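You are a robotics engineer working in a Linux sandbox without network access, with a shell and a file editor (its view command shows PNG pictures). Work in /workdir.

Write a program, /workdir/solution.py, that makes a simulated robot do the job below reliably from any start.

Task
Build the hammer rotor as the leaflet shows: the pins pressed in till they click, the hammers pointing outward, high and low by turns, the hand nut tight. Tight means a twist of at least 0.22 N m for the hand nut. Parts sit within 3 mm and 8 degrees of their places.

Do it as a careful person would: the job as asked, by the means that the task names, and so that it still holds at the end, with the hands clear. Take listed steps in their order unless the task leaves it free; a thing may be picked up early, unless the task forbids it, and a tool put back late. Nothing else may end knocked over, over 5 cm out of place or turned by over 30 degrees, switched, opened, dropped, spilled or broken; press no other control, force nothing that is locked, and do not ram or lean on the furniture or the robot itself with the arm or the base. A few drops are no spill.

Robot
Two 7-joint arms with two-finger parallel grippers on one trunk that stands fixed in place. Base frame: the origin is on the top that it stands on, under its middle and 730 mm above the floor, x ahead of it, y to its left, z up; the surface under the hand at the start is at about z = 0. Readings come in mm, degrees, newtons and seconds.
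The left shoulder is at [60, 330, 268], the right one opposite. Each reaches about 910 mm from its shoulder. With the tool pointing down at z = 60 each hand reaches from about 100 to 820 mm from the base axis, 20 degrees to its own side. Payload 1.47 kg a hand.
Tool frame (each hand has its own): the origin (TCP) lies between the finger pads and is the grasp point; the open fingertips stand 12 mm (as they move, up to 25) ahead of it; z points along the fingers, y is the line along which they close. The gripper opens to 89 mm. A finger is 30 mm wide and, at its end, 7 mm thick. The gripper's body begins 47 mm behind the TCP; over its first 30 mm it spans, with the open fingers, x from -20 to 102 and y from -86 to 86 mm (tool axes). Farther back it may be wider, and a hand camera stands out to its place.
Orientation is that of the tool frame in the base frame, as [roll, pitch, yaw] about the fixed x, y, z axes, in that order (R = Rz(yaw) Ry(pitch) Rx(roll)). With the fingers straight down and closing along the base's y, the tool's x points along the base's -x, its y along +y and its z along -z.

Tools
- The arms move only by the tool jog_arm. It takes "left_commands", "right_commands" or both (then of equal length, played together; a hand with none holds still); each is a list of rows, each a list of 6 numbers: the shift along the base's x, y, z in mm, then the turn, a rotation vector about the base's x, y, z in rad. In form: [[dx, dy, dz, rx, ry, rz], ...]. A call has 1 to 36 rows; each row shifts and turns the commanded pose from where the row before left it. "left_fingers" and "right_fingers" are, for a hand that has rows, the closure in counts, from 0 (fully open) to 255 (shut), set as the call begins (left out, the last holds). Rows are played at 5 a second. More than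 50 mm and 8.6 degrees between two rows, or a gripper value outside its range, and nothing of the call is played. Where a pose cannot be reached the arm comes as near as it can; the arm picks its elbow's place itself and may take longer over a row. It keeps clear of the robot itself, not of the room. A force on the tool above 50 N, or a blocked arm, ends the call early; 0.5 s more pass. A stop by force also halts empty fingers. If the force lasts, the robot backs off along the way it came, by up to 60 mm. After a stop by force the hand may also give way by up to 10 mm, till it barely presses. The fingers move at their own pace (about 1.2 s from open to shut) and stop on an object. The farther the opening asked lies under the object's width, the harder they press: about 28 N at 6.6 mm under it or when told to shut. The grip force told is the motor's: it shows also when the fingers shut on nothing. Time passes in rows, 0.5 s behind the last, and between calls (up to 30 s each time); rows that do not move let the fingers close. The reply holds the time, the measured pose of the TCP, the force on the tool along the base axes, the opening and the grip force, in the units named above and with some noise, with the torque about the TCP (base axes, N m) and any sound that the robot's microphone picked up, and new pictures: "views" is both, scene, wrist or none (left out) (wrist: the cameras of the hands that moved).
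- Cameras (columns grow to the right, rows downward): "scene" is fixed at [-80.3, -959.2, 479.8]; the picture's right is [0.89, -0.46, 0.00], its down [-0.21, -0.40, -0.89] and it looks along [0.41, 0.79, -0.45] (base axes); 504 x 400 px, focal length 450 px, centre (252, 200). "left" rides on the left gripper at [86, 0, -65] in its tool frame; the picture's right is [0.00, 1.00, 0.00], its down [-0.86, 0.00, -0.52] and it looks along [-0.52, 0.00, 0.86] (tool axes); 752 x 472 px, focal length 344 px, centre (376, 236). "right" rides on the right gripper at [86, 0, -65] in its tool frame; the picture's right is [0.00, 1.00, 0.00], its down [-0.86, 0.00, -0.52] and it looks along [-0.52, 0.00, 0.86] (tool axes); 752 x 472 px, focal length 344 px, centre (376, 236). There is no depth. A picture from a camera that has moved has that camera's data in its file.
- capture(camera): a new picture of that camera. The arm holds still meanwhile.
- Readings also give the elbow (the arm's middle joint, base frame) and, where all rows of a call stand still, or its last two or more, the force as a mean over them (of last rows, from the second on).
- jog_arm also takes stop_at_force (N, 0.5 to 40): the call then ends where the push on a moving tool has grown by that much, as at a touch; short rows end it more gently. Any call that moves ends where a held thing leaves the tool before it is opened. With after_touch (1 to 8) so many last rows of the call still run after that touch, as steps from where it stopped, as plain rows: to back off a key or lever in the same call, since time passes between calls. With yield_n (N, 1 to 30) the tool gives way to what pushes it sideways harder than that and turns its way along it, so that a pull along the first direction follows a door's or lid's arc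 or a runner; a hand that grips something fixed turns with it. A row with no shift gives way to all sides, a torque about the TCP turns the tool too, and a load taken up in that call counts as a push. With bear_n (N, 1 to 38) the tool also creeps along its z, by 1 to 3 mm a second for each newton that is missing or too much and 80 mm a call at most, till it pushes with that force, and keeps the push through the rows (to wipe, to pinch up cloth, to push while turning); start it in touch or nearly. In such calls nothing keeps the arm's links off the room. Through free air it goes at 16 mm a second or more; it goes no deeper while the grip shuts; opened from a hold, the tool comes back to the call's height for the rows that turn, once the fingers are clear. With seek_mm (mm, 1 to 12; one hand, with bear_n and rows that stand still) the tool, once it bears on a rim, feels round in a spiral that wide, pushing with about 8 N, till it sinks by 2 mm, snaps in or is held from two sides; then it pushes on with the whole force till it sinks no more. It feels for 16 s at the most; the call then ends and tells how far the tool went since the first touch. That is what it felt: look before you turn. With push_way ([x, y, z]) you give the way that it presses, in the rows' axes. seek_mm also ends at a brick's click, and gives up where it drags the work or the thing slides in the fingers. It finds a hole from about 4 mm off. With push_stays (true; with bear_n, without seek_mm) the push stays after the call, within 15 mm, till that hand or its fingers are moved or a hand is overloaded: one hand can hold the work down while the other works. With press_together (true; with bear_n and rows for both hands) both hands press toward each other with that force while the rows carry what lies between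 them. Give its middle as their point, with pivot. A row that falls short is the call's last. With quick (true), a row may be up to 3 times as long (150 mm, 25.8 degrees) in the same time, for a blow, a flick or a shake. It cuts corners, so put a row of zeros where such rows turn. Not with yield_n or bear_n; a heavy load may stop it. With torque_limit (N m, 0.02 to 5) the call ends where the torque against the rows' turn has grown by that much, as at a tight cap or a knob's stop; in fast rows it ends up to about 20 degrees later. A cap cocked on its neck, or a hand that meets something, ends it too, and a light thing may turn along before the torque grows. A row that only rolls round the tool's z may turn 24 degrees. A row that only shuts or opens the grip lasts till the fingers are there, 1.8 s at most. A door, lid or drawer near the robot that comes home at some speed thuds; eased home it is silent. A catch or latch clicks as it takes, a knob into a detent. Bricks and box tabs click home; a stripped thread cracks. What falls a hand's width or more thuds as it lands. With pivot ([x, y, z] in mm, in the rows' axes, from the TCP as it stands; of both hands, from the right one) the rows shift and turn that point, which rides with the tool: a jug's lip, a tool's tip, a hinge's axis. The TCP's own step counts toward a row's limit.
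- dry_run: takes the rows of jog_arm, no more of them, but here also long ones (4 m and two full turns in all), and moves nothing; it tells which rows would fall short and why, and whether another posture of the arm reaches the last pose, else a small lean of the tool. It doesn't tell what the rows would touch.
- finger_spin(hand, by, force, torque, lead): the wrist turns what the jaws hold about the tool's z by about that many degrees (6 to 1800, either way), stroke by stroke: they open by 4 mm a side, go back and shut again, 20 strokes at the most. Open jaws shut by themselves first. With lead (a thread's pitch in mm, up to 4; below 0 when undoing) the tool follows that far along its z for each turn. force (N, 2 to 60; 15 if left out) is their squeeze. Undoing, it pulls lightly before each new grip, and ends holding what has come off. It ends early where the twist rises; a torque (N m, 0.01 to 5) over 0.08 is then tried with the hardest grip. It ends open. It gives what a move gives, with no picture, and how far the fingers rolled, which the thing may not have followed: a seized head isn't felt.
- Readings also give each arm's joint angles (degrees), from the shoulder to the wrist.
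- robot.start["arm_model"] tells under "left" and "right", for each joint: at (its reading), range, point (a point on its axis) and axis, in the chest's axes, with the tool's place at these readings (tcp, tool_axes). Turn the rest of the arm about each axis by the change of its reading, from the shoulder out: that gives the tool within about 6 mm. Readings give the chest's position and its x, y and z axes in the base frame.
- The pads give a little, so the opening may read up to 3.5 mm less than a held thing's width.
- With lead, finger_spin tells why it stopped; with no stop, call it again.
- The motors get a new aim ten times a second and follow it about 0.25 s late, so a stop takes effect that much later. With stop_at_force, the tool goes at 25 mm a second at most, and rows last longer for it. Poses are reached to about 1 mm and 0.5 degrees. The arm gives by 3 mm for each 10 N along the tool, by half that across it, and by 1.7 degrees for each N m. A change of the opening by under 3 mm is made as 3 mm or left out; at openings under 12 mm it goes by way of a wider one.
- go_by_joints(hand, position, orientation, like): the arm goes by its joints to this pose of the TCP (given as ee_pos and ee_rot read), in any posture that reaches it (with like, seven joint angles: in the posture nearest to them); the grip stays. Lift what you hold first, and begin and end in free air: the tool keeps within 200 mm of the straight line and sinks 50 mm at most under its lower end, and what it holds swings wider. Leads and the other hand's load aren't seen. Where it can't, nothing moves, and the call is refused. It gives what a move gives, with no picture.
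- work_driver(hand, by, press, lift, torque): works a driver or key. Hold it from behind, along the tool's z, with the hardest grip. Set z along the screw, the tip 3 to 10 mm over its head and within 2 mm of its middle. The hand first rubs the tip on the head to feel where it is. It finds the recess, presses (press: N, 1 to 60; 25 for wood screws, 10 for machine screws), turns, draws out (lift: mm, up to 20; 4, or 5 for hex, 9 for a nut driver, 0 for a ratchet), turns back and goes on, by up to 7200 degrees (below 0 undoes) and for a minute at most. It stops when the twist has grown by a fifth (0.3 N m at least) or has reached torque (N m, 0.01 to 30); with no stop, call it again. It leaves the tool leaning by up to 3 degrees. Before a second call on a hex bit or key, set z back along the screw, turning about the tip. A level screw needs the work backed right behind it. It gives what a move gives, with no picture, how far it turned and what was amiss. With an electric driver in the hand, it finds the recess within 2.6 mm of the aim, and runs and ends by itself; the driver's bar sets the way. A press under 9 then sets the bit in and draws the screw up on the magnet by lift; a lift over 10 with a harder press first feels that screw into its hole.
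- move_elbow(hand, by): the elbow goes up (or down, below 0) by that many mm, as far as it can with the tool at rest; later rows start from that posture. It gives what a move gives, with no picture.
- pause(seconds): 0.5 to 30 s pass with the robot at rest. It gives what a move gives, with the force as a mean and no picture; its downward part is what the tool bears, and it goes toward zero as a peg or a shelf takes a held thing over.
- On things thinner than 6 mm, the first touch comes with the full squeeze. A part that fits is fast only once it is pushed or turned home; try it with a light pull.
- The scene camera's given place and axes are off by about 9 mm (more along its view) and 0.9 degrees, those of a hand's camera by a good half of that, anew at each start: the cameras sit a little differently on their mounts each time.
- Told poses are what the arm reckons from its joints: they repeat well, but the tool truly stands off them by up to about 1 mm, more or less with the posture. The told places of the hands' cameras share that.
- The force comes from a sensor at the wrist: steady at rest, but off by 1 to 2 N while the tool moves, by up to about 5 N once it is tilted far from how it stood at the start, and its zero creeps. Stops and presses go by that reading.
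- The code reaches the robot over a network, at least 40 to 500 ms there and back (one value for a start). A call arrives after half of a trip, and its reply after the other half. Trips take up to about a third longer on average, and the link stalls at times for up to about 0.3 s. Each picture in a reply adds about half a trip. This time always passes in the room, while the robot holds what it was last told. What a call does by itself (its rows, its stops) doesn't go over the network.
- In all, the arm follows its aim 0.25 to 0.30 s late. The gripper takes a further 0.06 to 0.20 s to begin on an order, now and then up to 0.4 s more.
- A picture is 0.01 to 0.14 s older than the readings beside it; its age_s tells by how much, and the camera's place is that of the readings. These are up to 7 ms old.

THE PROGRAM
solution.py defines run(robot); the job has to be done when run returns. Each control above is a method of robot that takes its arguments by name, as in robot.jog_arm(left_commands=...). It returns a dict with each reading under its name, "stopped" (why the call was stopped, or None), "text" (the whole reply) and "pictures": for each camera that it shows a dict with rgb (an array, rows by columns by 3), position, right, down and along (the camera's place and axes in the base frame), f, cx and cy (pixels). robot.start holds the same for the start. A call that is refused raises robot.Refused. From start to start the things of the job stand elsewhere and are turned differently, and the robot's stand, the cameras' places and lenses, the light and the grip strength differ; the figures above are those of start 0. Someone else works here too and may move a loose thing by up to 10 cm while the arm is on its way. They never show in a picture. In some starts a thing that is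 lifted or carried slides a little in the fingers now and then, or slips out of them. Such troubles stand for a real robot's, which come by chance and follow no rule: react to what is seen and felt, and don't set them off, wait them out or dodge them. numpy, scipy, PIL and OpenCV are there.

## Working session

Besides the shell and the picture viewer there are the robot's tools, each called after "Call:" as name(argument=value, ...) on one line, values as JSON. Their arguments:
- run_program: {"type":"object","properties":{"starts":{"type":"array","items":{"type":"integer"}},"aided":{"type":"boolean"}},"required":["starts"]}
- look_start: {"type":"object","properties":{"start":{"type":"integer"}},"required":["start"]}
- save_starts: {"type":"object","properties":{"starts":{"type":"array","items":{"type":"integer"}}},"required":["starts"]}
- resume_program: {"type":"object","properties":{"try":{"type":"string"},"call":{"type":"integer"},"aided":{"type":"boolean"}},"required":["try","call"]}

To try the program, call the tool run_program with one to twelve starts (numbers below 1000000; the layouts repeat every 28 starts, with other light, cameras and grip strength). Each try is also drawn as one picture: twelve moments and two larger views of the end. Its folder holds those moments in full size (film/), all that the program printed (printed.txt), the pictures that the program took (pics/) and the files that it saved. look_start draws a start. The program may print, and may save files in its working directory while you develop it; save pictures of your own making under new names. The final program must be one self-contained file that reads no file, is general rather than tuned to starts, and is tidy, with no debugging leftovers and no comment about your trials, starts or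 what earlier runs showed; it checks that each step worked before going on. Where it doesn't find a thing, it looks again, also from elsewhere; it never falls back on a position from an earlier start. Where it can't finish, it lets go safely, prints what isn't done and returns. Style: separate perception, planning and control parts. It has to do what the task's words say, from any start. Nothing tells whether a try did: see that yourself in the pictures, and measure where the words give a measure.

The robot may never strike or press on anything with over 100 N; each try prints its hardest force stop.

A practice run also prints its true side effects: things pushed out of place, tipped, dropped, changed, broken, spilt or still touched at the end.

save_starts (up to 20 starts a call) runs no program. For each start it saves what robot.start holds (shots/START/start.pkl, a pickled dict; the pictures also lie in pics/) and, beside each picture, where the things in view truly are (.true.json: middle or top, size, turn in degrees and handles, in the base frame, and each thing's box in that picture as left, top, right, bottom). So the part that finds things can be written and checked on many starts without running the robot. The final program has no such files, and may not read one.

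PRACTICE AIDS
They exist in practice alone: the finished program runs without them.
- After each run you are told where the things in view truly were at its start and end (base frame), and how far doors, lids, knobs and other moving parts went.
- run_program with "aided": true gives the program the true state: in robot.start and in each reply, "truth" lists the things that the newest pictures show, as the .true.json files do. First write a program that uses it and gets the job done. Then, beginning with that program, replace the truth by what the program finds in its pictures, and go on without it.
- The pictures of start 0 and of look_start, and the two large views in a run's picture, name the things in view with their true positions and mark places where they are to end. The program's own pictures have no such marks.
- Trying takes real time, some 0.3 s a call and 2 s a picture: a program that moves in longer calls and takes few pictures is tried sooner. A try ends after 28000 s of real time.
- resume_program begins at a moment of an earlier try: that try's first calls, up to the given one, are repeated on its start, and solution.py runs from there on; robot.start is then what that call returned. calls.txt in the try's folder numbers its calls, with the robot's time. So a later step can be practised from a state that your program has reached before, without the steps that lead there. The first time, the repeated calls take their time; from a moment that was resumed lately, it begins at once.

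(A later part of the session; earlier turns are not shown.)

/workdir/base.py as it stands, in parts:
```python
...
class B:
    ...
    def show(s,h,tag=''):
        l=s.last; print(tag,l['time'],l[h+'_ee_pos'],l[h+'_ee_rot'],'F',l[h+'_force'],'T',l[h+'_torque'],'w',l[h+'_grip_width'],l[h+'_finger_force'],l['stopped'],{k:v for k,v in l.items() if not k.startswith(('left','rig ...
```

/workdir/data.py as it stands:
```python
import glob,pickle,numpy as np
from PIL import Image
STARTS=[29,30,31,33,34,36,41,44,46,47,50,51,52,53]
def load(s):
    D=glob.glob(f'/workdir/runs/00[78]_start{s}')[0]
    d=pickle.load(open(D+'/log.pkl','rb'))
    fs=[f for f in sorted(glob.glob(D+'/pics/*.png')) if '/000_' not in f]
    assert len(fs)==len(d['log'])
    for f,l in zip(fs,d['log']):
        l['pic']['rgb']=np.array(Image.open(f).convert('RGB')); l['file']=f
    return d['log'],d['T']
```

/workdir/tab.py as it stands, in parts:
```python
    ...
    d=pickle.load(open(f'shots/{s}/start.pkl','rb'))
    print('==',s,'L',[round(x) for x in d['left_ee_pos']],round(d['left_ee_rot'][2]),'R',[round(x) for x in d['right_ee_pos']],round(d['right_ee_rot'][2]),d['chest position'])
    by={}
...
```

View /workdir/v/a.png

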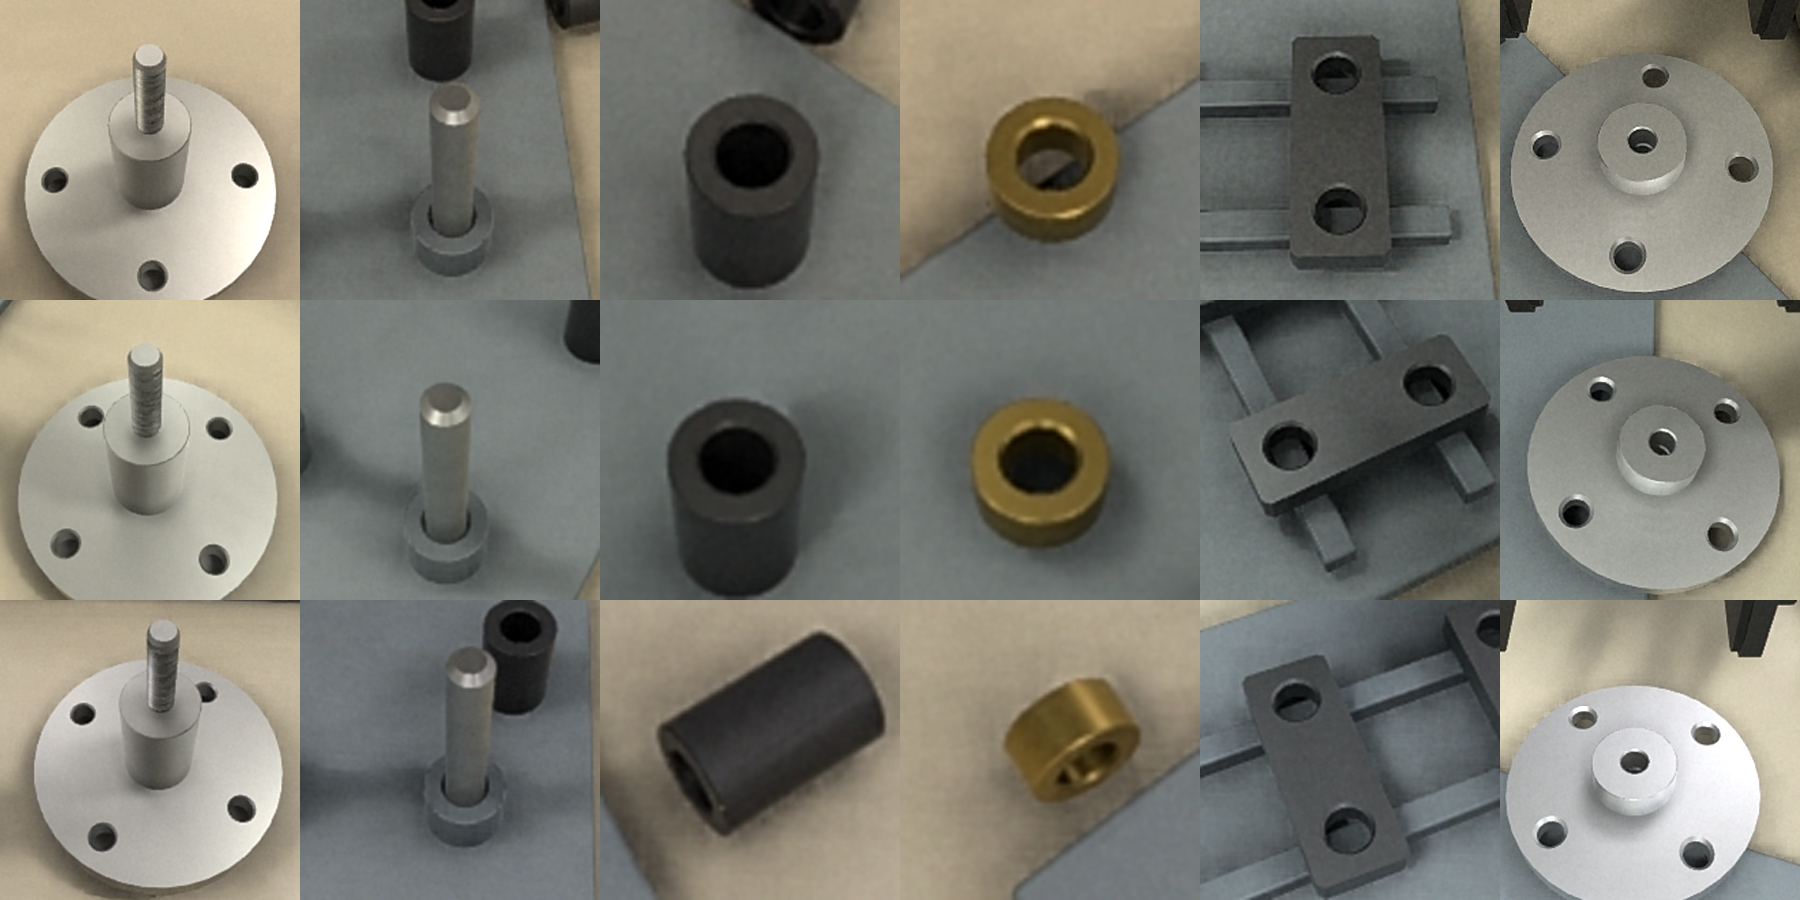

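```bash
mkdir -p /workdir/src; cd /workdir; cat > src/00_head.py <<'E'
"""Builds the hammer rotor of the leaflet with two arms.

Order of work: pins, lower spacers, hammers, upper spacers, disc, washer, hand nut.
The file has five parts: geometry, perception, planning, control and the job itself.
Lengths are in mm, forces in N and angles in degrees, rotation vectors in rad.
"""
import itertools
import math
from dataclasses import dataclass, field, replace

import cv2
import numpy as np
from scipy.spatial.transform import Rotation

E
cat > src/10_geometry.py <<'E'
# ======================================================================================
# Geometry: frames, solids and the shapes of the things
# ======================================================================================

UP = np.array([0.0, 0.0, 1.0])
FINGERS_DOWN = np.diag([-1.0, 1.0, -1.0])


def turn(rotvec):
    """Rotation matrix of a rotation vector."""
    return cv2.Rodrigues(np.asarray(rotvec, float).reshape(3, 1))[0]


def rotvec_of(matrix):
    return Rotation.from_matrix(matrix).as_rotvec()


def about_x(angle):
    return turn([math.radians(angle), 0, 0])


def about_y(angle):
    return turn([0, math.radians(angle), 0])


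def about_z(angle):
    return turn([0, 0, math.radians(angle)])


def length(vector):
    return float(np.linalg.norm(vector))


def unit(vector):
    return np.asarray(vector, float) / max(length(vector), 1e-12)


def heading(vector):
    return math.degrees(math.atan2(vector[1], vector[0]))


def level(angle):
    """Horizontal unit vector with that heading."""
    return np.array([math.cos(math.radians(angle)), math.sin(math.radians(angle)), 0.0])


def wrap(angle, period=360.0):
    return (angle + period / 2) % period - period / 2


def swing(a, b):
    """Rotation vector of the shortest turn from direction a to direction b."""
    axis = np.cross(a, b)
    return unit(axis) * math.atan2(length(axis), a @ b)


@dataclass(frozen=True, eq=False)
class Pose:
    p: np.ndarray
    R: np.ndarray

    def __matmul__(self, other):
        return Pose(self.p + self.R @ other.p, self.R @ other.R)

    def inverse(self):
        return Pose(-self.R.T @ self.p, self.R.T)

    def out(self, points):
        """From this frame to its parent."""
        return np.asarray(points, float) @ self.R.T + self.p

    def into(self, points):
        """From the parent to this frame."""
        return (np.asarray(points, float) - self.p) @ self.R

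    def shifted(self, shift):
        return Pose(self.p + shift, self.R)

    def raised(self, dz):
        return self.shifted(dz * UP)

    def at_height(self, z):
        return self.raised(z - self.p[2])

    def twisted(self, twist):
        """Shifted by twist[:3] and turned about its own origin by twist[3:]."""
        return Pose(self.p + twist[:3], turn(twist[3:]) @ self.R)

    @property
    def yaw(self):
        return heading(self.R[:, 0])

    @property
    def tilt(self):
        return math.degrees(math.acos(min(1.0, abs(self.R[2, 2]))))


def upright(x, y, z, yaw=0.0):
    return Pose(np.array([x, y, z], float), about_z(yaw))


def circle(radius, count):
    """Points of a level circle about the origin, with their outward normals and tangents."""
    angle = (np.arange(count) + 0.5) * 2 * np.pi / count
    normal = np.stack([np.cos(angle), np.sin(angle), np.zeros(count)], 1)
    return radius * normal, normal, np.cross(UP, normal)


def slab_span(start, step, low, high):
    """Range of t in which start + t * step lies between low and high."""
    step = np.where(np.abs(step) < 1e-9, 1e-9, step)
    a, b = (low - start) / step, (high - start) / step
    return np.minimum(a, b), np.maximum(a, b)


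class Cylinder:
    """Solid cylinder along z; rims tells whether its lower and its upper rim show as edges."""

    def __init__(self, radius, z0, z1, x=0.0, y=0.0, rims=(True, True)):
        self.radius, self.z0, self.z1, self.rims = radius, z0, z1, rims
        self.foot = np.array([x, y, 0.0])
        self.rim = circle(radius, int(12 + 1.6 * radius))
        self.heights = np.linspace(z0, z1, int((z1 - z0) / 2.5) + 2)[1:-1, None] * UP

    def edges(self, eye):
        """Yields (points, tangents) of the edges that face the eye."""
        points, normal, tangent = self.rim
        offset = eye - self.foot
        facing = normal @ offset > self.radius
        for shown, z, cap in zip(self.rims, (self.z0, self.z1), (eye[2] < self.z0, eye[2] > self.z1)):
            if shown:
                keep = facing | cap
                yield points[keep] + self.foot + z * UP, tangent[keep]
        distance = math.hypot(offset[0], offset[1])
        if distance > 1.5 * self.radius:
            spread = math.degrees(math.acos(self.radius / distance))
            for side in (-spread, spread):
                line = self.foot + self.radius * level(heading(offset) + side) + self.heights
                yield line, np.broadcast_to(UP, line.shape)

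    def hides(self, points, eye, slack=0.4):
        start, step = points - self.foot, eye - points
        a = step[:, 0] ** 2 + step[:, 1] ** 2 + 1e-9
        b = start[:, 0] * step[:, 0] + start[:, 1] * step[:, 1]
        c = start[:, 0] ** 2 + start[:, 1] ** 2 - (self.radius - slack) ** 2
        root = np.sqrt(np.maximum(b * b - a * c, 0))
        enter, leave = slab_span(start[:, 2], step[:, 2], self.z0 + slack, self.z1 - slack)
        return np.maximum(np.maximum(enter, (-b - root) / a), 0) < np.minimum(np.minimum(leave, (root - b) / a), 1)

    def distance(self, points):
        radial = np.hypot(points[..., 0] - self.foot[0], points[..., 1] - self.foot[1]) - self.radius
        axial = np.maximum(self.z0 - points[..., 2], points[..., 2] - self.z1)
        return np.hypot(np.maximum(radial, 0), np.maximum(axial, 0)) + np.minimum(np.maximum(radial, axial), 0)

    def surface(self):
        heights = np.linspace(self.z0, self.z1, int((self.z1 - self.z0) / 12) + 2)
        return np.vstack([self.rim[0][::3] + self.foot + z * UP for z in heights])


class Block:
    """Solid box between two corners."""

    def __init__(self, low, high):
        self.low, self.high = np.array(low, float), np.array(high, float)
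        self.lines = []
        for along in range(3):
            across = [k for k in range(3) if k != along]
            count = min(int((self.high[along] - self.low[along]) / 2.5), 60)
            for sides in itertools.product((0, 1), repeat=2):
                line = np.zeros((count + 2, 3))
                line[:, along] = np.linspace(self.low[along], self.high[along], count + 2)
                for k, side in zip(across, sides):
                    line[:, k] = self.high[k] if side else self.low[k]
                self.lines.append((along, across, sides, line))

    def edges(self, eye):
        """Yields the level edges that face the eye; upright ones are short and rounded."""
        seen = (eye < self.low, eye > self.high)
        for along, across, sides, line in self.lines:
            if along != 2 and any(seen[side][k] for k, side in zip(across, sides)):
                yield line[1:-1], np.broadcast_to(np.eye(3)[along], line[1:-1].shape)

    def hides(self, points, eye, slack=0.4):
        enter, leave = slab_span(points, eye - points, self.low + slack, self.high - slack)
        return np.maximum(enter.max(1), 0) < np.minimum(leave.min(1), 1)

    def distance(self, points):
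        beyond = np.maximum(self.low - points, points - self.high)
        return np.linalg.norm(np.maximum(beyond, 0), axis=-1) + np.minimum(beyond.max(-1), 0)

    def surface(self):
        return np.vstack([np.vstack([line[::3], line[-1:]]) for *_, line in self.lines])


class Ring:
    """Circular edge in a face that looks up (facing 1) or down (-1), such as the mouth of a bore."""

    def __init__(self, radius, z, facing=1, x=0.0, y=0.0):
        self.radius, self.facing = radius, facing
        self.centre = np.array([x, y, z], float)
        points, _, self.tangent = circle(radius, int(12 + 1.6 * radius))
        self.points = points + self.centre

    def edges(self, eye):
        if unit(eye - self.centre)[2] * self.facing > 0.2:
            yield self.points, self.tangent


class Shape:
    """Solids and rings of one kind of thing, in its own frame."""

    def __init__(self, name, solids, rings=()):
        self.name, self.solids, self.rings = name, list(solids), list(rings)
        self.surface = np.vstack([solid.surface() for solid in self.solids])
        self.bottom, self.top = self.surface[:, 2].min(), self.surface[:, 2].max()
        self.extent = np.linalg.norm(self.surface, axis=1).max()

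    def hides(self, points, eye):
        return np.any([solid.hides(points, eye) for solid in self.solids], axis=0)

    def edges(self, eye):
        pieces = [piece for item in self.solids + self.rings for piece in item.edges(eye)]
        if not pieces:
            return np.zeros((0, 3)), np.zeros((0, 3))
        points, tangents = (np.vstack(column) for column in zip(*pieces))
        keep = ~self.hides(points, eye) if len(self.solids) > 1 else slice(None)
        return points[keep], tangents[keep]

    def distance(self, points):
        return np.min([solid.distance(points) for solid in self.solids], axis=0)


@dataclass(eq=False)
class Thing:
    shape: Shape
    pose: Pose

    def distance(self, points):
        return self.shape.distance(self.pose.into(points))

    def surface(self):
        return self.pose.out(self.shape.surface)


E
cat > src/15_shapes.py <<'E'
def mouths(radius, half_height, x=0.0):
    return [Ring(radius, side * half_height, side, x) for side in (1, -1)]


PIN_CIRCLE = 42.0
FLANGE_TOP = 20.0
BOSS_TOP = 68.0
SHAFT_TOP = 107.0
BOARD_TOP = 8.0
HAMMER_HOLE = 18.0
HOLES = [PIN_CIRCLE * level(90 * k) for k in range(4)]

HUB = Shape("rotor hub",
            [Cylinder(55, 0, FLANGE_TOP, rims=(False, True)), Cylinder(15, FLANGE_TOP, BOSS_TOP),
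             Cylinder(5, BOSS_TOP, SHAFT_TOP, rims=(False, False))],
            [Ring(6.0, FLANGE_TOP, 1, x, y) for x, y, _ in HOLES] + [Ring(3.8, SHAFT_TOP)])
E
cat > src/20_perception.py <<'E'
# ======================================================================================
# Perception: cameras, fitting shapes to the edges in pictures, finding things
# ======================================================================================

def fingertip(opening):
    """How far the fingertips stand ahead of the TCP at that opening."""
    return float(np.interp(opening, [0, 8, 19, 33, 47, 68, 89], [24.6, 25.0, 25.2, 24.7, 23.3, 19.4, 12.6]))


def finger_shape(opening, margin=0.0):
    tip, inner = fingertip(opening), opening / 2
    solids = []
    for side in (1, -1):
        for thickness, back, front in ((7, tip - 42, tip), (15, tip - 75, tip - 9)):
            y0, y1 = sorted((side * inner, side * (inner + thickness)))
            solids.append(Block(np.array([-16, y0, back]) - margin, np.array([16, y1, front]) + margin))
    return Shape("fingers", solids)


class Mount:
    """How a hand camera truly differs from its told data: shift, turn, focal scale and distortion."""

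    def __init__(self):
        self.error = np.zeros(10)
        self.known = False


class View:
    """One picture of a hand camera, with the pose and the opening of that hand."""

    def __init__(self, picture, mount, tool, opening):
        self.told = Pose(np.array(picture["position"], float), Rotation.from_matrix(
            np.column_stack([picture["right"], picture["down"], picture["along"]])).as_matrix())
        self.focal, self.centre = picture["f"], np.array([picture["cx"], picture["cy"]]) - 0.5
        self.mount, self.tool, self.opening = mount, tool, opening
        self.fingers = Thing(finger_shape(opening), tool)
        self.rgb = np.asarray(picture["rgb"])[..., :3]
        self.size = np.array(self.rgb.shape[1::-1])
        logs = np.log(cv2.GaussianBlur(self.rgb.astype(np.float32), (0, 0), 0.8) + 25)
        red, green, blue = cv2.split(logs)
        self.tones = cv2.merge([(red + green + blue) / 3, (red - blue) * 0.7, (green - (red + blue) / 2) * 0.7])
        gx = cv2.Sobel(self.tones, cv2.CV_32F, 1, 0, scale=1 / 8)
        gy = cv2.Sobel(self.tones, cv2.CV_32F, 0, 1, scale=1 / 8)
        xx, yy, xy = (gx * gx).sum(2), (gy * gy).sum(2), (gx * gy).sum(2)
        self.grain = max(math.sqrt(np.percentile(xx + yy, 35)), 0.004)
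        self.direction = cv2.merge([xx - yy, 2 * xy]) / (xx + yy + (2.5 * self.grain) ** 2)[..., None]

    @property
    def camera(self):
        return self.told @ Pose(self.mount.error[:3], turn(self.mount.error[3:6]))

    def project(self, points):
        local = self.camera.into(points)
        plane = local[..., :2] / np.maximum(local[..., 2:], 1.0)
        scale, bend = self.mount.error[6:8]
        radial = 1 + scale + bend * np.minimum((plane * plane).sum(-1, keepdims=True), 2.0)
        return self.centre + self.mount.error[8:] + self.focal * radial * plane

    def ray(self, pixels):
        """Directions in the base frame in which those pixels look."""
        scale, bend = self.mount.error[6:8]
        plane = bent = (np.asarray(pixels, float) - self.centre - self.mount.error[8:]) / self.focal
        for _ in range(4):
            plane = bent / (1 + scale + bend * (plane * plane).sum(-1, keepdims=True))
        return np.concatenate([plane, np.ones_like(plane[..., :1])], -1) @ self.camera.R.T

    def on_level(self, pixels, z):
        """Points at height z that those pixels show."""
        ray, eye = self.ray(pixels), self.camera.p
        return eye + ray * ((z - eye[2]) / np.minimum(ray[..., 2:], -1e-3))

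    def inside(self, pixels, border=3):
        return np.all((pixels >= border) & (pixels < self.size - 1 - border), axis=-1)

    def silhouette(self, thing):
        """Mask of the pixels that the thing covers."""
        mask = np.zeros(self.rgb.shape[:2], np.uint8)
        for solid in thing.shape.solids:
            points = thing.pose.out(solid.surface())
            points = points[self.camera.into(points)[:, 2] > 10]
            if len(points) > 2:
                cv2.fillConvexPoly(mask, cv2.convexHull(self.project(points).round().astype(np.int32)), 1)
        return mask > 0

    def free_of_fingers(self):
        return ~self.silhouette(Thing(finger_shape(self.opening, 2.5 if self.mount.known else 9), self.tool))

    def outline(self, shape, pose, blockers=()):
        """Visible edge points of a shape: in its own frame, as pixels, and their normals in the picture."""
        eye = self.camera.p
        local, tangent = shape.edges(pose.into(eye))
        points = pose.out(local)
        pixels, ahead = self.project(np.stack([points, pose.out(local + 0.5 * tangent)]))
        keep = self.inside(pixels)
        sight = pose.p - eye
        for other in (self.fingers, *blockers):
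            along = np.clip((other.pose.p - eye) @ sight / (sight @ sight), 0, 1)
            if keep.any() and length(eye + along * sight - other.pose.p) < other.shape.extent + shape.extent:
                keep &= ~other.shape.hides(other.pose.into(points), other.pose.into(eye))
        step = (ahead - pixels)[keep]
        normals = step[:, ::-1] * [1, -1] / np.maximum(np.linalg.norm(step, axis=1, keepdims=True), 1e-9)
        return local[keep], pixels[keep], normals


def sample(image, pixels):
    """Bilinear samples of an image at a two-dimensional array of pixels."""
    return cv2.remap(image, pixels.astype(np.float32), None, cv2.INTER_LINEAR, borderMode=cv2.BORDER_REPLICATE)


def agreement(view, pixels, normals):
    """From -1 to 1: how well the picture's edges at those pixels run across those normals."""
    double = np.stack([normals[:, 0] ** 2 - normals[:, 1] ** 2, 2 * normals[:, 0] * normals[:, 1]], 1)
    return (sample(view.direction, pixels) * double).sum(-1)


@dataclass
class Matches:
    """Edge points of a shape and where one view shows them."""
    view: View
    local: np.ndarray
    normals: np.ndarray
    found: np.ndarray
    weights: np.ndarray

    def misses(self, pose):
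        return ((self.view.project(pose.out(self.local)) - self.found) * self.normals).sum(1)


def match(view, shape, pose, reach, blockers=()):
    """Looks for an edge within reach pixels of each visible edge point of the shape."""
    local, pixels, normals = view.outline(shape, pose, blockers)
    if len(local) < 6:
        return None
    offsets = np.arange(-reach - 1, reach + 1.01, 0.5)
    profile = sample(view.tones, pixels[:, None] + offsets[:, None] * normals[:, None])
    slope = np.linalg.norm(profile[:, 2:] - profile[:, :-2], axis=2)
    left, middle, right, offsets = slope[:, :-2], slope[:, 1:-1], slope[:, 2:], offsets[2:-2]
    aligned = np.maximum(agreement(view, pixels[:, None] + offsets[:, None] * normals[:, None],
                                   normals) if False else
                         agreement(view, pixels + offsets[:, None, None] * normals, normals).T, 0)
    merit = ((middle >= left) & (middle > right)) * np.sqrt(middle) * aligned * np.exp(-(offsets / reach) ** 2)
    best = (np.arange(len(local)), merit.argmax(1))
    bend = np.minimum(left[best] - 2 * middle[best] + right[best], -1e-9)
    offset = offsets[best[1]] + np.clip(0.25 * (left[best] - right[best]) / bend, -0.3, 0.3)
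    return Matches(view, local, normals, pixels + offset[:, None] * normals, aligned[best] * (merit[best] > 0))


def solve(misses, weights, start, scale, rounds=3):
    """Robust Gauss-Newton fit; the unknowns are scaled to a prior of mean 0 and spread 1."""
    x = np.array(start, float)
    for _ in range(rounds):
        miss = misses(x)
        slopes = np.stack([(misses(x + step) - miss) / 1e-3 for step in 1e-3 * np.eye(len(x))], 1)
        trust = weights / (1 + (miss / scale) ** 2) ** 2
        x -= np.linalg.solve(slopes.T @ (slopes * trust[:, None]) + np.eye(len(x)), slopes.T @ (trust * miss) + x)
    return x


def freedom(shift=(0, 0, 0), tilt=(0, 0, 0), axes=np.eye(3)):
    """The ways in which a fit may move a shape: the spreads along and about the given axes."""
    basis = np.kron(np.eye(2), axes) * np.concatenate([shift, np.radians(tilt)])
    return basis[:, np.any(basis != 0, axis=0)]


@dataclass
class Fit:
    pose: Pose
    quality: float = 0.0
    points: int = 0


def judge(views, shape, pose, blockers=()):
    """Quality, from 0 to 1, with which the views show the shape at that pose."""
    matches = [m for view in views if (m := match(view, shape, pose, 2.0, blockers))]
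    if not matches:
        return Fit(pose)
    hits = np.concatenate([m.weights * np.exp(-0.5 * (m.misses(pose) / 0.9) ** 2) for m in matches])
    return Fit(pose, float(hits.mean()), len(hits))


def refine(views, shape, start, basis, blockers=(), reaches=(4, 2.5, 1.5)):
    """Moves the shape, as far as the basis allows, until its edges lie on those in the views."""
    x = np.zeros(basis.shape[1])
    for reach in reaches:
        matches = [m for view in views if (m := match(view, shape, start.twisted(basis @ x), reach, blockers))]
        if not matches:
            return Fit(start)

        def misses(x, matches=matches):
            pose = start.twisted(basis @ x)
            return np.concatenate([m.misses(pose) for m in matches])

        x = solve(misses, np.concatenate([m.weights for m in matches]), x, 0.8 * reach)
    return judge(views, shape, start.twisted(basis @ x), blockers)


def grid(radius, step, first=(1, 0, 0), second=(0, 1, 0)):
    """Shifts that fill a disc in the plane of two directions."""
    ticks = step * np.arange(-int(radius / step), int(radius / step) + 1)
    a, b = (part.ravel() for part in np.meshgrid(ticks, ticks))
    keep = np.hypot(a, b) <= radius
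    return np.outer(a[keep], first) + np.outer(b[keep], second)


def slide(views, shape, pose, shifts, blockers=()):
    """Tries the shape at each of the shifts; returns the best score and its pose."""
    total, count = np.zeros(len(shifts)), 0
    for view in views:
        local, _, normals = view.outline(shape, pose, blockers)
        thin = len(local) // 120 + 1
        if len(local) >= 6:
            pixels = view.project(pose.out(local[::thin]) + shifts[:, None])
            total += (agreement(view, pixels, normals[::thin]) * view.inside(pixels)).sum(1)
            count += pixels.shape[1]
    best = total.argmax()
    return total[best] / (count + 10), pose.shifted(shifts[best])


E
python3 - <<'E'
import re
s=open('/workdir/src/20_perception.py').read()
a=s.index('    aligned = np.maximum(agreement(view, pixels[:, None]'); b=s.index('    merit =')
s=s[:a]+'    aligned = np.maximum(agreement(view, pixels + offsets[:, None, None] * normals, normals).T, 0)\n'+s[b:]
open('/workdir/src/20_perception.py','w').write(s)
E
cat > dev.py <<'E'
import glob,sys,time
from data import *
for f in sorted(glob.glob('/workdir/src/*.py')): exec(compile(open(f).read(),f,'exec'),globals())
np.set_printoptions(precision=2,suppress=True,linewidth=200)
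def mkview(l,mounts):
    h=l['h']; r=l['read']
    return View(l['pic'],mounts[h],Pose(np.array(r[h+'_ee_pos']),Rotation.from_euler('xyz',r[h+'_ee_rot'],degrees=True).as_matrix()),r[h+'_grip_width'])
def draw(view,things,centre=None,r=100,size=400,blockers=(),gain=1.3):
    if centre is None: c=np.array([376,236]); w,h=376,236; k=size/752
    else: c=view.project(np.array(centre,float)).round(); w=h=r; k=size/(2*r)
    M=np.array([[k,0,-k*(c[0]-w)],[0,k,-k*(c[1]-h)]],float)
    im=cv2.warpAffine(np.clip(view.rgb*gain,0,255).astype('uint8'),M,(int(2*w*k),int(2*h*k)),flags=cv2.INTER_CUBIC)
    for t in things:
        _,px,_=view.outline(t.shape,t.pose,[b for b in blockers if b is not t])
        for p in px@M[:,:2].T+M[:,2]: cv2.circle(im,tuple(np.round(p).astype(int).tolist()),1 if k>1.5 else 0,(0,255,0),-1)
    return im
def save(ims,cols,f='v/a.png'):
    ims=list(ims)
    while len(ims)%cols: ims.append(ims[0]*0)
    Image.fromarray(np.vstack([np.hstack(ims[i:i+cols]) for i in range(0,len(ims),cols)])).save('/workdir/'+f)
E
cat > t1.py <<'E'
from dev import *
def hubshape(d):
    ft,bt,pc,hr,br,tr=d
    return Shape('hub',[Cylinder(55,0,ft,rims=(False,True)),Cylinder(br,ft,bt),Cylinder(5,bt,107,rims=(False,False))],[Ring(hr,ft,1,*(pc*level(90*k))[:2]) for k in range(4)]+[Ring(tr,107)])
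ims=[]
for s in (30,34):
    L,T=load(s); M={h:Mount() for h in('left','right')}
    t=[t for t in T if t['name']=='rotor hub'][0]
    for l in [l for l in L if l['tag']=='calib'][3:9:2]:
        v=mkview(l,M); p=upright(*t['centre'][:2],0,t['yaw'])
        sc,p=max((slide([v],HUB,p.raised(dz),grid(20,1)) for dz in(-8,-4,0,4,8)),key=lambda a:a[0])
        f=refine([v],HUB,p,freedom((10,10,10),(2,2,5)),reaches=(6,4,2.5,1.5))
        print(sc,f.quality,f.pose.p,f.pose.tilt,f.pose.yaw)
        ims.append(draw(v,[Thing(HUB,f.pose)],f.pose.p+[0,0,50],110 if v.tool.p[2]<200 else 65,500))
save(ims,3)
E
python3 t1.py
```

```text
0.7330074490111366 0.7923954006689967 [ 406.38 -125.3    -6.45] 0.6312312086530754 83.64589012616113
0.7700396336139255 0.8028999030735291 [ 405.5  -123.03   -6.05] 0.5373878754170668 83.88287789110844
0.6635135216562535 0.7444555170538689 [ 402.12 -124.22   -2.1 ] 0.7967161461093829 84.06459093482789
0.6907927277877357 0.7510366993836222 [396.69 202.37  -1.65] 1.0659902100504444 -26.233119999909242
0.8181520713233594 0.7773293351328198 [394.49 211.7   -0.91] 0.7925781240401019 -26.282337479117675
0.6502193275626539 0.6844175753110175 [398.62 212.28   3.99] 0.8814839396593545 -26.987567803616134
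```

View /workdir/v/a.png

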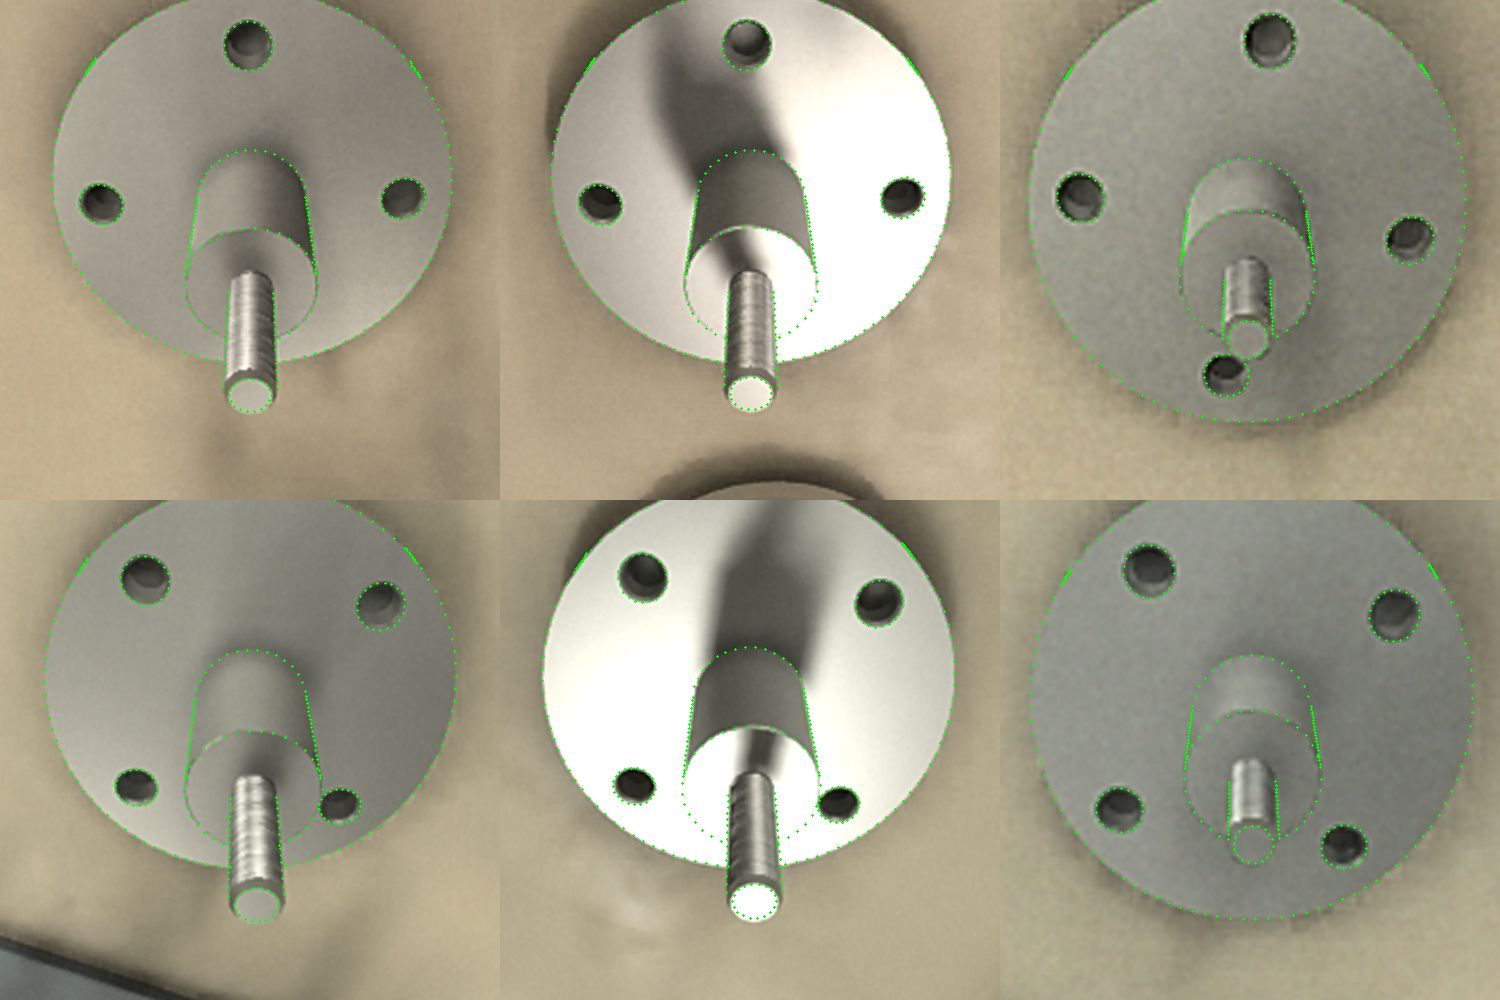

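```bash
cd /workdir; cat > t2.py <<'E'
from dev import *
def morph(P,d):
    P=P.copy(); z=P[:,2].copy(); r=np.hypot(P[:,0],P[:,1])
    P[:,2]+=np.interp(z,[0,20,68,107],[0,d[0],d[1],d[2]])
    h=(r>30)&(r<50); a=np.round(np.arctan2(P[:,1],P[:,0])/(np.pi/2))*np.pi/2
    P[h,0]+=d[3]*np.cos(a[h]); P[h,1]+=d[3]*np.sin(a[h])
    return P
for s in (29,30,31,34,36,46,50):
    L,T=load(s); M={h:Mount() for h in('left','right')}
    t=[t for t in T if t['name']=='rotor hub'][0]
    for h in M:
        ms=[]
        for l in [l for l in L if l['tag'] in('calib','survey') and l['h']==h]:
            v=mkview(l,M); p=upright(*t['centre'][:2],0,t['yaw'])
            if len(v.outline(HUB,p)[0])<200: continue
            sc,p=max((slide([v],HUB,p.raised(dz),grid(20,1.2)) for dz in(-6,0,6)),key=lambda a:a[0])
            f=refine([v],HUB,p,freedom((10,10,10),(2,2,5)),reaches=(6,4,2.5,1.5))
            if f.quality>.5: ms.append(match(v,HUB,f.pose,1.5))
        W=np.concatenate([m.weights for m in ms])
        for name,extra,pv in (('full',[.02,.03,5,5],.3),):
            sig=np.array([10,10,10,.02,.02,.02]+extra)
            def misses(x):
                M[h].error=x[:10]*sig
                pose=upright(t['centre'][0]+5*x[10],t['centre'][1]+5*x[11],0,t['yaw']+3*x[12])
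                return np.concatenate([replace(m,local=morph(m.local,x[13:17]*[0,1,1,1])).misses(pose.shifted(x[17+3*i:20+3*i]*pv*0.3)) for i,m in enumerate(ms)])
            x=np.zeros(17+3*len(ms))
            for sc in(30,3,1): x=solve(misses,W,x,sc)
            r=misses(x); e=M[h].error
            print(s,h[0],len(ms),'t',e[:3],'r',np.degrees(e[3:6]),'f,k%',e[6:8]*100,'c',e[8:],'hub',x[10:13]*[5,5,3],'dims',x[14:17],'pv %.2f'%(x[17:].std()*pv*.3),'med %.2f'%np.median(abs(r[W>.5])))
E
python3 t2.py
```

```text
29 l 8 t [-1.59  1.16  7.64] r [ 0.23  0.67 -0.71] f,k% [0.19 0.54] c [ 0.62 -1.79] hub [-0.15  0.34  0.03] dims [ 1.13  1.61 -0.05] pv 0.04 med 0.30
29 r 11 t [-1.18 -1.15 -9.91] r [-0.29  0.18 -0.1 ] f,k% [-0.03  0.35] c [-0.83  1.92] hub [-0.7  -0.63 -0.48] dims [ 1.14  1.64 -0.08] pv 0.05 med 0.33
30 l 8 t [-0.39  3.61 -4.74] r [ 0.19  0.42 -0.46] f,k% [-0.26  0.81] c [ 0.77 -1.76] hub [-0.16 -0.15  0.3 ] dims [1.03 1.35 0.03] pv 0.05 med 0.27
30 r 11 t [-1.23 -0.27 -1.88] r [-0.26 -0.49 -0.23] f,k% [-0.04 -0.21] c [0.2  1.02] hub [ 0.68 -0.18 -0.03] dims [1.52 1.92 0.  ] pv 0.06 med 0.24
31 l 8 t [-1.75  1.15  6.32] r [ 0.04  0.26 -0.  ] f,k% [-0.52  1.12] c [ 0.92 -1.02] hub [-0.34 -0.15 -0.26] dims [0.74 1.26 0.11] pv 0.04 med 0.33
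31 r 11 t [-6.97 -3.37 -0.65] r [ 0.85  0.03 -0.  ] f,k% [ 0.08 -0.05] c [-0.05  0.61] hub [-0.49  0.22 -0.51] dims [1.28 2.01 0.03] pv 0.07 med 0.26
34 l 11 t [-1.07  3.17  0.45] r [-0.65 -0.09  0.42] f,k% [-0.08  0.09] c [-0.3   1.61] hub [-0.32 -0.07  0.35] dims [1.22 1.56 0.04] pv 0.05 med 0.32
34 r 9 t [ 1.4  -6.28  2.62] r [-0.09  0.62 -0.13] f,k% [-0.3  -0.11] c [ 0.29 -0.06] hub [ 0.04 -0.26  0.39] dims [0.56 1.43 0.03] pv 0.05 med 0.30
36 l 8 t [ 7.83 -1.07  4.84] r [ 0.07  0.01 -0.07] f,k% [-0.14  0.72] c [ 1.41 -1.3 ] hub [ 0.25  0.26 -0.28] dims [1.19 1.54 0.05] pv 0.04 med 0.24
36 r 11 t [-4.68 -2.75 -4.41] r [ 0.06 -0.16  0.07] f,k% [-0.23  0.06] c [-0.72  2.04] hub [ 0.41  0.82 -0.38] dims [1.13 1.43 0.17] pv 0.05 med 0.41
46 l 8 t [-0.61 -0.57  1.87] r [-1.17 -0.03 -0.09] f,k% [-1.06 -0.69] c [-1.56  4.37] hub [ 0.59  0.75 -0.06] dims [ 0.77  1.42 -0.01] pv 0.10 med 0.27
46 r 10 t [-2.59  4.31  7.05] r [ 0.15  0.3  -0.  ] f,k% [-0.58  0.88] c [-1.62 -0.73] hub [-0.11  0.52  0.2 ] dims [0.99 1.16 0.06] pv 0.08 med 0.36
50 l 8 t [ 3.51 -2.29 -7.51] r [ 0.45  0.25 -0.72] f,k% [ 0.17 -0.31] c [0.25 0.38] hub [ 0.5  -0.18  0.02] dims [ 1.3   1.76 -0.03] pv 0.08 med 0.36
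50 r 10 t [-7.84  3.56 -2.77] r [-0.62  0.06  0.06] f,k% [-0.1   0.26] c [-1.33  1.95] hub [ 0.72 -0.02 -0.2 ] dims [1.22 1.87 0.01] pv 0.07 med 0.29
```

```bash
cd /workdir; cat > src/15_shapes.py <<'E'
def mouths(radius, half_height, x=0.0):
    return [Ring(radius, side * half_height, side, x) for side in (1, -1)]


PIN_CIRCLE = 42.0
FLANGE_TOP = 18.0
BOSS_TOP = 67.0
SHAFT_TOP = 106.6
BOARD_TOP = 8.0
HAMMER_HOLE = 18.0
HOLES = [PIN_CIRCLE * level(90 * k) for k in range(4)]

HUB = Shape("rotor hub",
            [Cylinder(55, 0, FLANGE_TOP, rims=(False, True)), Cylinder(15, FLANGE_TOP, BOSS_TOP),
             Cylinder(5, BOSS_TOP, SHAFT_TOP, rims=(False, False))],
            [Ring(6.0, FLANGE_TOP, 1, x, y) for x, y, _ in HOLES] + [Ring(3.8, SHAFT_TOP)])
PIN = Shape("pin", [Cylinder(5, -33.3, 33.3), Cylinder(3.4, -35, 35, rims=(False, False))], mouths(3.4, 35))
LONG = Shape("long spacer", [Cylinder(9.8, -15, 15)], mouths(5.7, 15))
SHORT = Shape("short spacer", [Cylinder(9.8, -5, 5)], mouths(5.7, 5))
HAMMER = Shape("hammer", [Block((-29, -11, -4), (29, 11, 4))],
               mouths(6.2, 4, HAMMER_HOLE) + mouths(6.2, 4, -HAMMER_HOLE))
DISC = Shape("rotor disc", [Cylinder(55, -12, -2), Cylinder(17, -2, 12)],
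             [Ring(6, 12)] + [Ring(7, -2, 1, x, y) for x, y, _ in HOLES])
WASHER = Shape("washer", [Cylinder(17, -2, 2)], mouths(6, 2))
NUT = Shape("hand nut", [Cylinder(20, -4, 8), Cylinder(13, -8, -4, rims=(False, False))], [Ring(5.5, 8)])


E
python3 - <<'E'
s=open('/workdir/src/20_perception.py').read()
s=s.replace("told data: shift, turn, focal scale and distortion.","told place: a shift and a turn in its own axes.").replace("self.error = np.zeros(10)","self.error = upright(0, 0, 0)")
s=s.replace("return self.told @ Pose(self.mount.error[:3], turn(self.mount.error[3:6]))","return self.told @ self.mount.error")
a=s.index("        plane = local[..., :2] / np.max"); b=s.index("    def ray(")
s=s[:a]+"        return self.centre + self.focal * local[..., :2] / np.maximum(local[..., 2:], 1.0)\n\n"+s[b:]
a=s.index("        scale, bend = self.mount.error[6:8]"); b=s.index("        return np.concatenate([plane")
s=s[:a]+"        plane = (np.asarray(pixels, float) - self.centre) / self.focal\n"+s[b:]
s+='''def hub_in_view(view, guess, radius=24):
    """The hub as one view shows it, left free to make up for the errors of that camera's mount."""
    _, pose = max((slide([view], HUB, guess.raised(dz), grid(radius, 1.2)) for dz in (-10, -5, 0, 5, 10)),
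                  key=lambda tried: tried[0])
    return refine([view], HUB, pose, freedom((10, 10, 10), (2, 2, 5)), reaches=(6, 4, 2.5, 1.5))


def calibrate(views, guess):
    """Sets the mount of one camera from its views of the bare hub; returns the hub's pose or None."""
    mount = views[0].mount
    fits = [hub_in_view(view, guess) for view in views]
    if min(fit.quality for fit in fits) < 0.45:
        return None
    matches = [match(view, HUB, fit.pose, 1.5) for view, fit in zip(views, fits)]
    weights = np.concatenate([m.weights for m in matches])
    before, mount_basis, hub_basis = mount.error, freedom((8, 8, 8), (1, 1, 1)), freedom((20, 20, 0), (0, 0, 10))

    def misses(x):
        mount.error, hub = before.twisted(mount_basis @ x[:6]), guess.twisted(hub_basis @ x[6:9])
        return np.concatenate([m.misses(hub.shifted(0.05 * play)) for m, play in zip(matches, x[9:].reshape(-1, 3))])

    x = np.zeros(9 + 3 * len(views))
    for scale in (40, 4, 1.2):
        x = solve(misses, weights, x, scale)
    misses(x)
    hub = guess.twisted(hub_basis @ x[6:9])
    if max(np.median(np.abs(m.misses(hub))) for m in matches) > 1.2:
        mount.error = before
        return None
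    mount.known = True
    return hub


'''
open('/workdir/src/20_perception.py','w').write(s)
E
cat >> dev.py <<'E'
def loadcal(s):
    import os
    L,T=load(s); M={h:Mount() for h in('left','right')}
    for l in L: l['v']=mkview(l,M)
    f=f'/workdir/v/cal{s}.pkl'
    if os.path.exists(f):
        for h,(p,R,k) in pickle.load(open(f,'rb')).items(): M[h].error=Pose(p,R); M[h].known=k
    else:
        for h in M:
            ls=[l for l in L if l['tag']=='calib' and l['h']==h]
            t=[t for t in ls[-1]['truth'] if t['name']=='rotor hub'][0]
            ls=[l for l in ls if l['truth'][0]['centre']==t['centre']]
            t0=time.time(); p=calibrate([l['v'] for l in ls],upright(*t['centre'][:2],0,t['yaw']))
            print(s,h,len(ls),M[h].error.p,np.degrees(rotvec_of(M[h].error.R)),None if p is None else (p.p[:2]-t['centre'][:2],round(wrap(p.yaw-t['yaw']),2),np.array([judge([l['v']],HUB,p).quality for l in ls])),round(time.time()-t0,1))
        pickle.dump({h:(M[h].error.p,M[h].error.R,M[h].known) for h in M},open(f,'wb'))
    return L,T
SH={'hammer pin':PIN,'long spacer':LONG,'short spacer':SHORT,'mill hammer':HAMMER,'rotor disc':DISC,'rotor washer':WASHER,'hand nut':NUT,'rotor hub':HUB}
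E
python3 -c "
from dev import *
for s in STARTS: loadcal(s)
"
```

```text
29 left 6 [-0.89 -0.03  9.51] [-0.11  0.31 -0.26] (array([-0.11,  0.36]), -0.52, array([0.58, 0.73, 0.7 , 0.69, 0.62, 0.71])) 0.7
29 right 6 [-0.94 -2.83 -8.09] [-0.15  0.24 -0.01] (array([-0.63, -0.63]), -0.43, array([0.72, 0.72, 0.72, 0.72, 0.74, 0.71])) 0.7
30 left 6 [-0.22  2.65 -3.7 ] [-0.09  0.24 -0.38] (array([-0.14, -0.15]), 0.15, array([0.71, 0.78, 0.78, 0.75, 0.73, 0.8 ])) 0.7
30 right 6 [-2.13 -1.9  -0.22] [-0.25 -0.22 -0.65] (array([ 0.72, -0.13]), 0.45, array([0.78, 0.73, 0.75, 0.69, 0.8 , 0.81])) 0.7
31 left 6 [-1.68  0.38  7.07] [-0.07  0.08  0.09] (array([-0.31, -0.14]), -0.37, array([0.66, 0.74, 0.73, 0.73, 0.69, 0.73])) 0.7
31 right 6 [-7.72 -5.09  1.25] [ 0.75  0.28 -0.49] (array([-0.42,  0.17]), 0.1, array([0.82, 0.74, 0.79, 0.74, 0.8 , 0.8 ])) 0.7
33 left 6 [-3.99  0.81  4.48] [-0.66 -0.47  0.04] (array([ 0.6 , -0.32]), -0.04, array([0.66, 0.63, 0.8 , 0.76, 0.66, 0.77])) 0.7
33 right 6 [3.9  4.78 1.5 ] [ 0.38 -0.76  0.39] (array([-0.42, -0.72]), -1.37, array([0.75, 0.73, 0.8 , 0.68, 0.74, 0.76])) 1.0
34 left 6 [-0.98  1.86  2.18] [-0.47 -0.08  0.51] (array([-0.29, -0.05]), 0.3, array([0.75, 0.75, 0.73, 0.74, 0.7 , 0.77])) 0.8
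34 right 6 [ 1.18 -7.19  3.63] [-0.07  0.65 -0.3 ] (array([ 0.03, -0.27]), 0.58, array([0.76, 0.65, 0.76, 0.69, 0.79, 0.78])) 0.8
36 left 6 [ 6.17 -2.21  6.22] [-0.14  0.35 -0.95] (array([0.26, 0.27]), 0.75, array([0.76, 0.8 , 0.79, 0.79, 0.74, 0.81])) 0.7
36 right 6 [-4.93 -4.09 -2.99] [0.31 0.02 0.15] (array([0.44, 0.87]), -0.47, array([0.63, 0.61, 0.62, 0.64, 0.66, 0.64])) 0.7
41 left 4 [-0.28 -2.78  0.19] [-0.   -0.49 -0.06] (array([0.08, 0.57]), -0.49, array([0.78, 0.71, 0.69, 0.72])) 0.5
41 right 6 [-0.97 -4.1   4.06] [ 0.24  0.24 -0.58] (array([-0.83, -0.39]), 0.39, array([0.76, 0.7 , 0.7 , 0.7 , 0.72, 0.72])) 0.7
44 left 6 [-2.41  0.89 -5.02] [-0.11  0.18  0.01] (array([-0.06,  0.37]), 0.79, array([0.63, 0.73, 0.73, 0.77, 0.69, 0.72])) 0.7
44 right 6 [ 0.42  2.81 -2.98] [0.03 0.22 0.6 ] (array([-0.32,  0.28]), -0.33, array([0.67, 0.66, 0.72, 0.65, 0.66, 0.67])) 0.7
46 left 6 [-0.91 -1.34  1.86] [-0.39  0.34 -0.4 ] (array([0.57, 0.68]), 0.33, array([0.69, 0.74, 0.83, 0.76, 0.72, 0.78])) 0.7
46 right 6 [-2.52  3.22  7.64] [0.   0.54 0.02] (array([-0.05,  0.49]), 0.26, array([0.71, 0.65, 0.67, 0.6 , 0.72, 0.72])) 0.7
47 left 6 [ 0.16 -1.28 11.07] [-0.08  0.44  0.09] (array([-0.46,  0.23]), 0.21, array([0.76, 0.79, 0.82, 0.8 , 0.74, 0.83])) 0.7
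47 right 6 [-0.59  1.27  2.7 ] [-0.09  0.15  0.31] (array([ 0.22, -0.17]), -1.22, array([0.71, 0.7 , 0.73, 0.74, 0.73, 0.72])) 0.6
50 left 6 [ 3.25 -3.74 -5.53] [ 0.41  0.3  -0.9 ] (array([ 0.55, -0.18]), 0.24, array([0.69, 0.73, 0.76, 0.77, 0.72, 0.75])) 0.7
50 right 6 [-6.39  1.8  -1.05] [-0.47 -0.24  0.93] (array([ 0.78, -0.02]), -1.18, array([0.8 , 0.73, 0.75, 0.71, 0.75, 0.78])) 0.7
51 left 6 [-3.61  2.45  1.92] [0.11 0.21 0.11] (array([0.65, 0.44]), 0.11, array([0.53, 0.66, 0.68, 0.66, 0.56, 0.68])) 0.8
51 right 6 [-1.62  1.34  4.3 ] [-0.18 -0.22  0.12] (array([0.81, 0.29]), 0.0, array([0.8 , 0.76, 0.78, 0.69, 0.81, 0.81])) 0.7
52 left 6 [ 1.89 -2.1  10.49] [0.15 0.32 0.64] (array([ 0.42, -0.22]), 0.19, array([0.72, 0.81, 0.8 , 0.8 , 0.76, 0.8 ])) 0.7
52 right 6 [ 1.91 -1.21  6.44] [-0.1   0.04  0.72] (array([0.55, 0.19]), -0.21, array([0.76, 0.71, 0.73, 0.69, 0.76, 0.74])) 0.7
53 left 6 [2.06 3.08 5.98] [-0.07  0.07  0.02] (array([ 0.22, -0.43]), 0.27, array([0.72, 0.74, 0.76, 0.81, 0.7 , 0.76])) 0.7
53 right 6 [-1.83 -0.04  4.01] [-0.41 -0.04  0.37] (array([-0.01, -0.35]), -0.94, array([0.61, 0.69, 0.67, 0.69, 0.7 , 0.68])) 0.7
```

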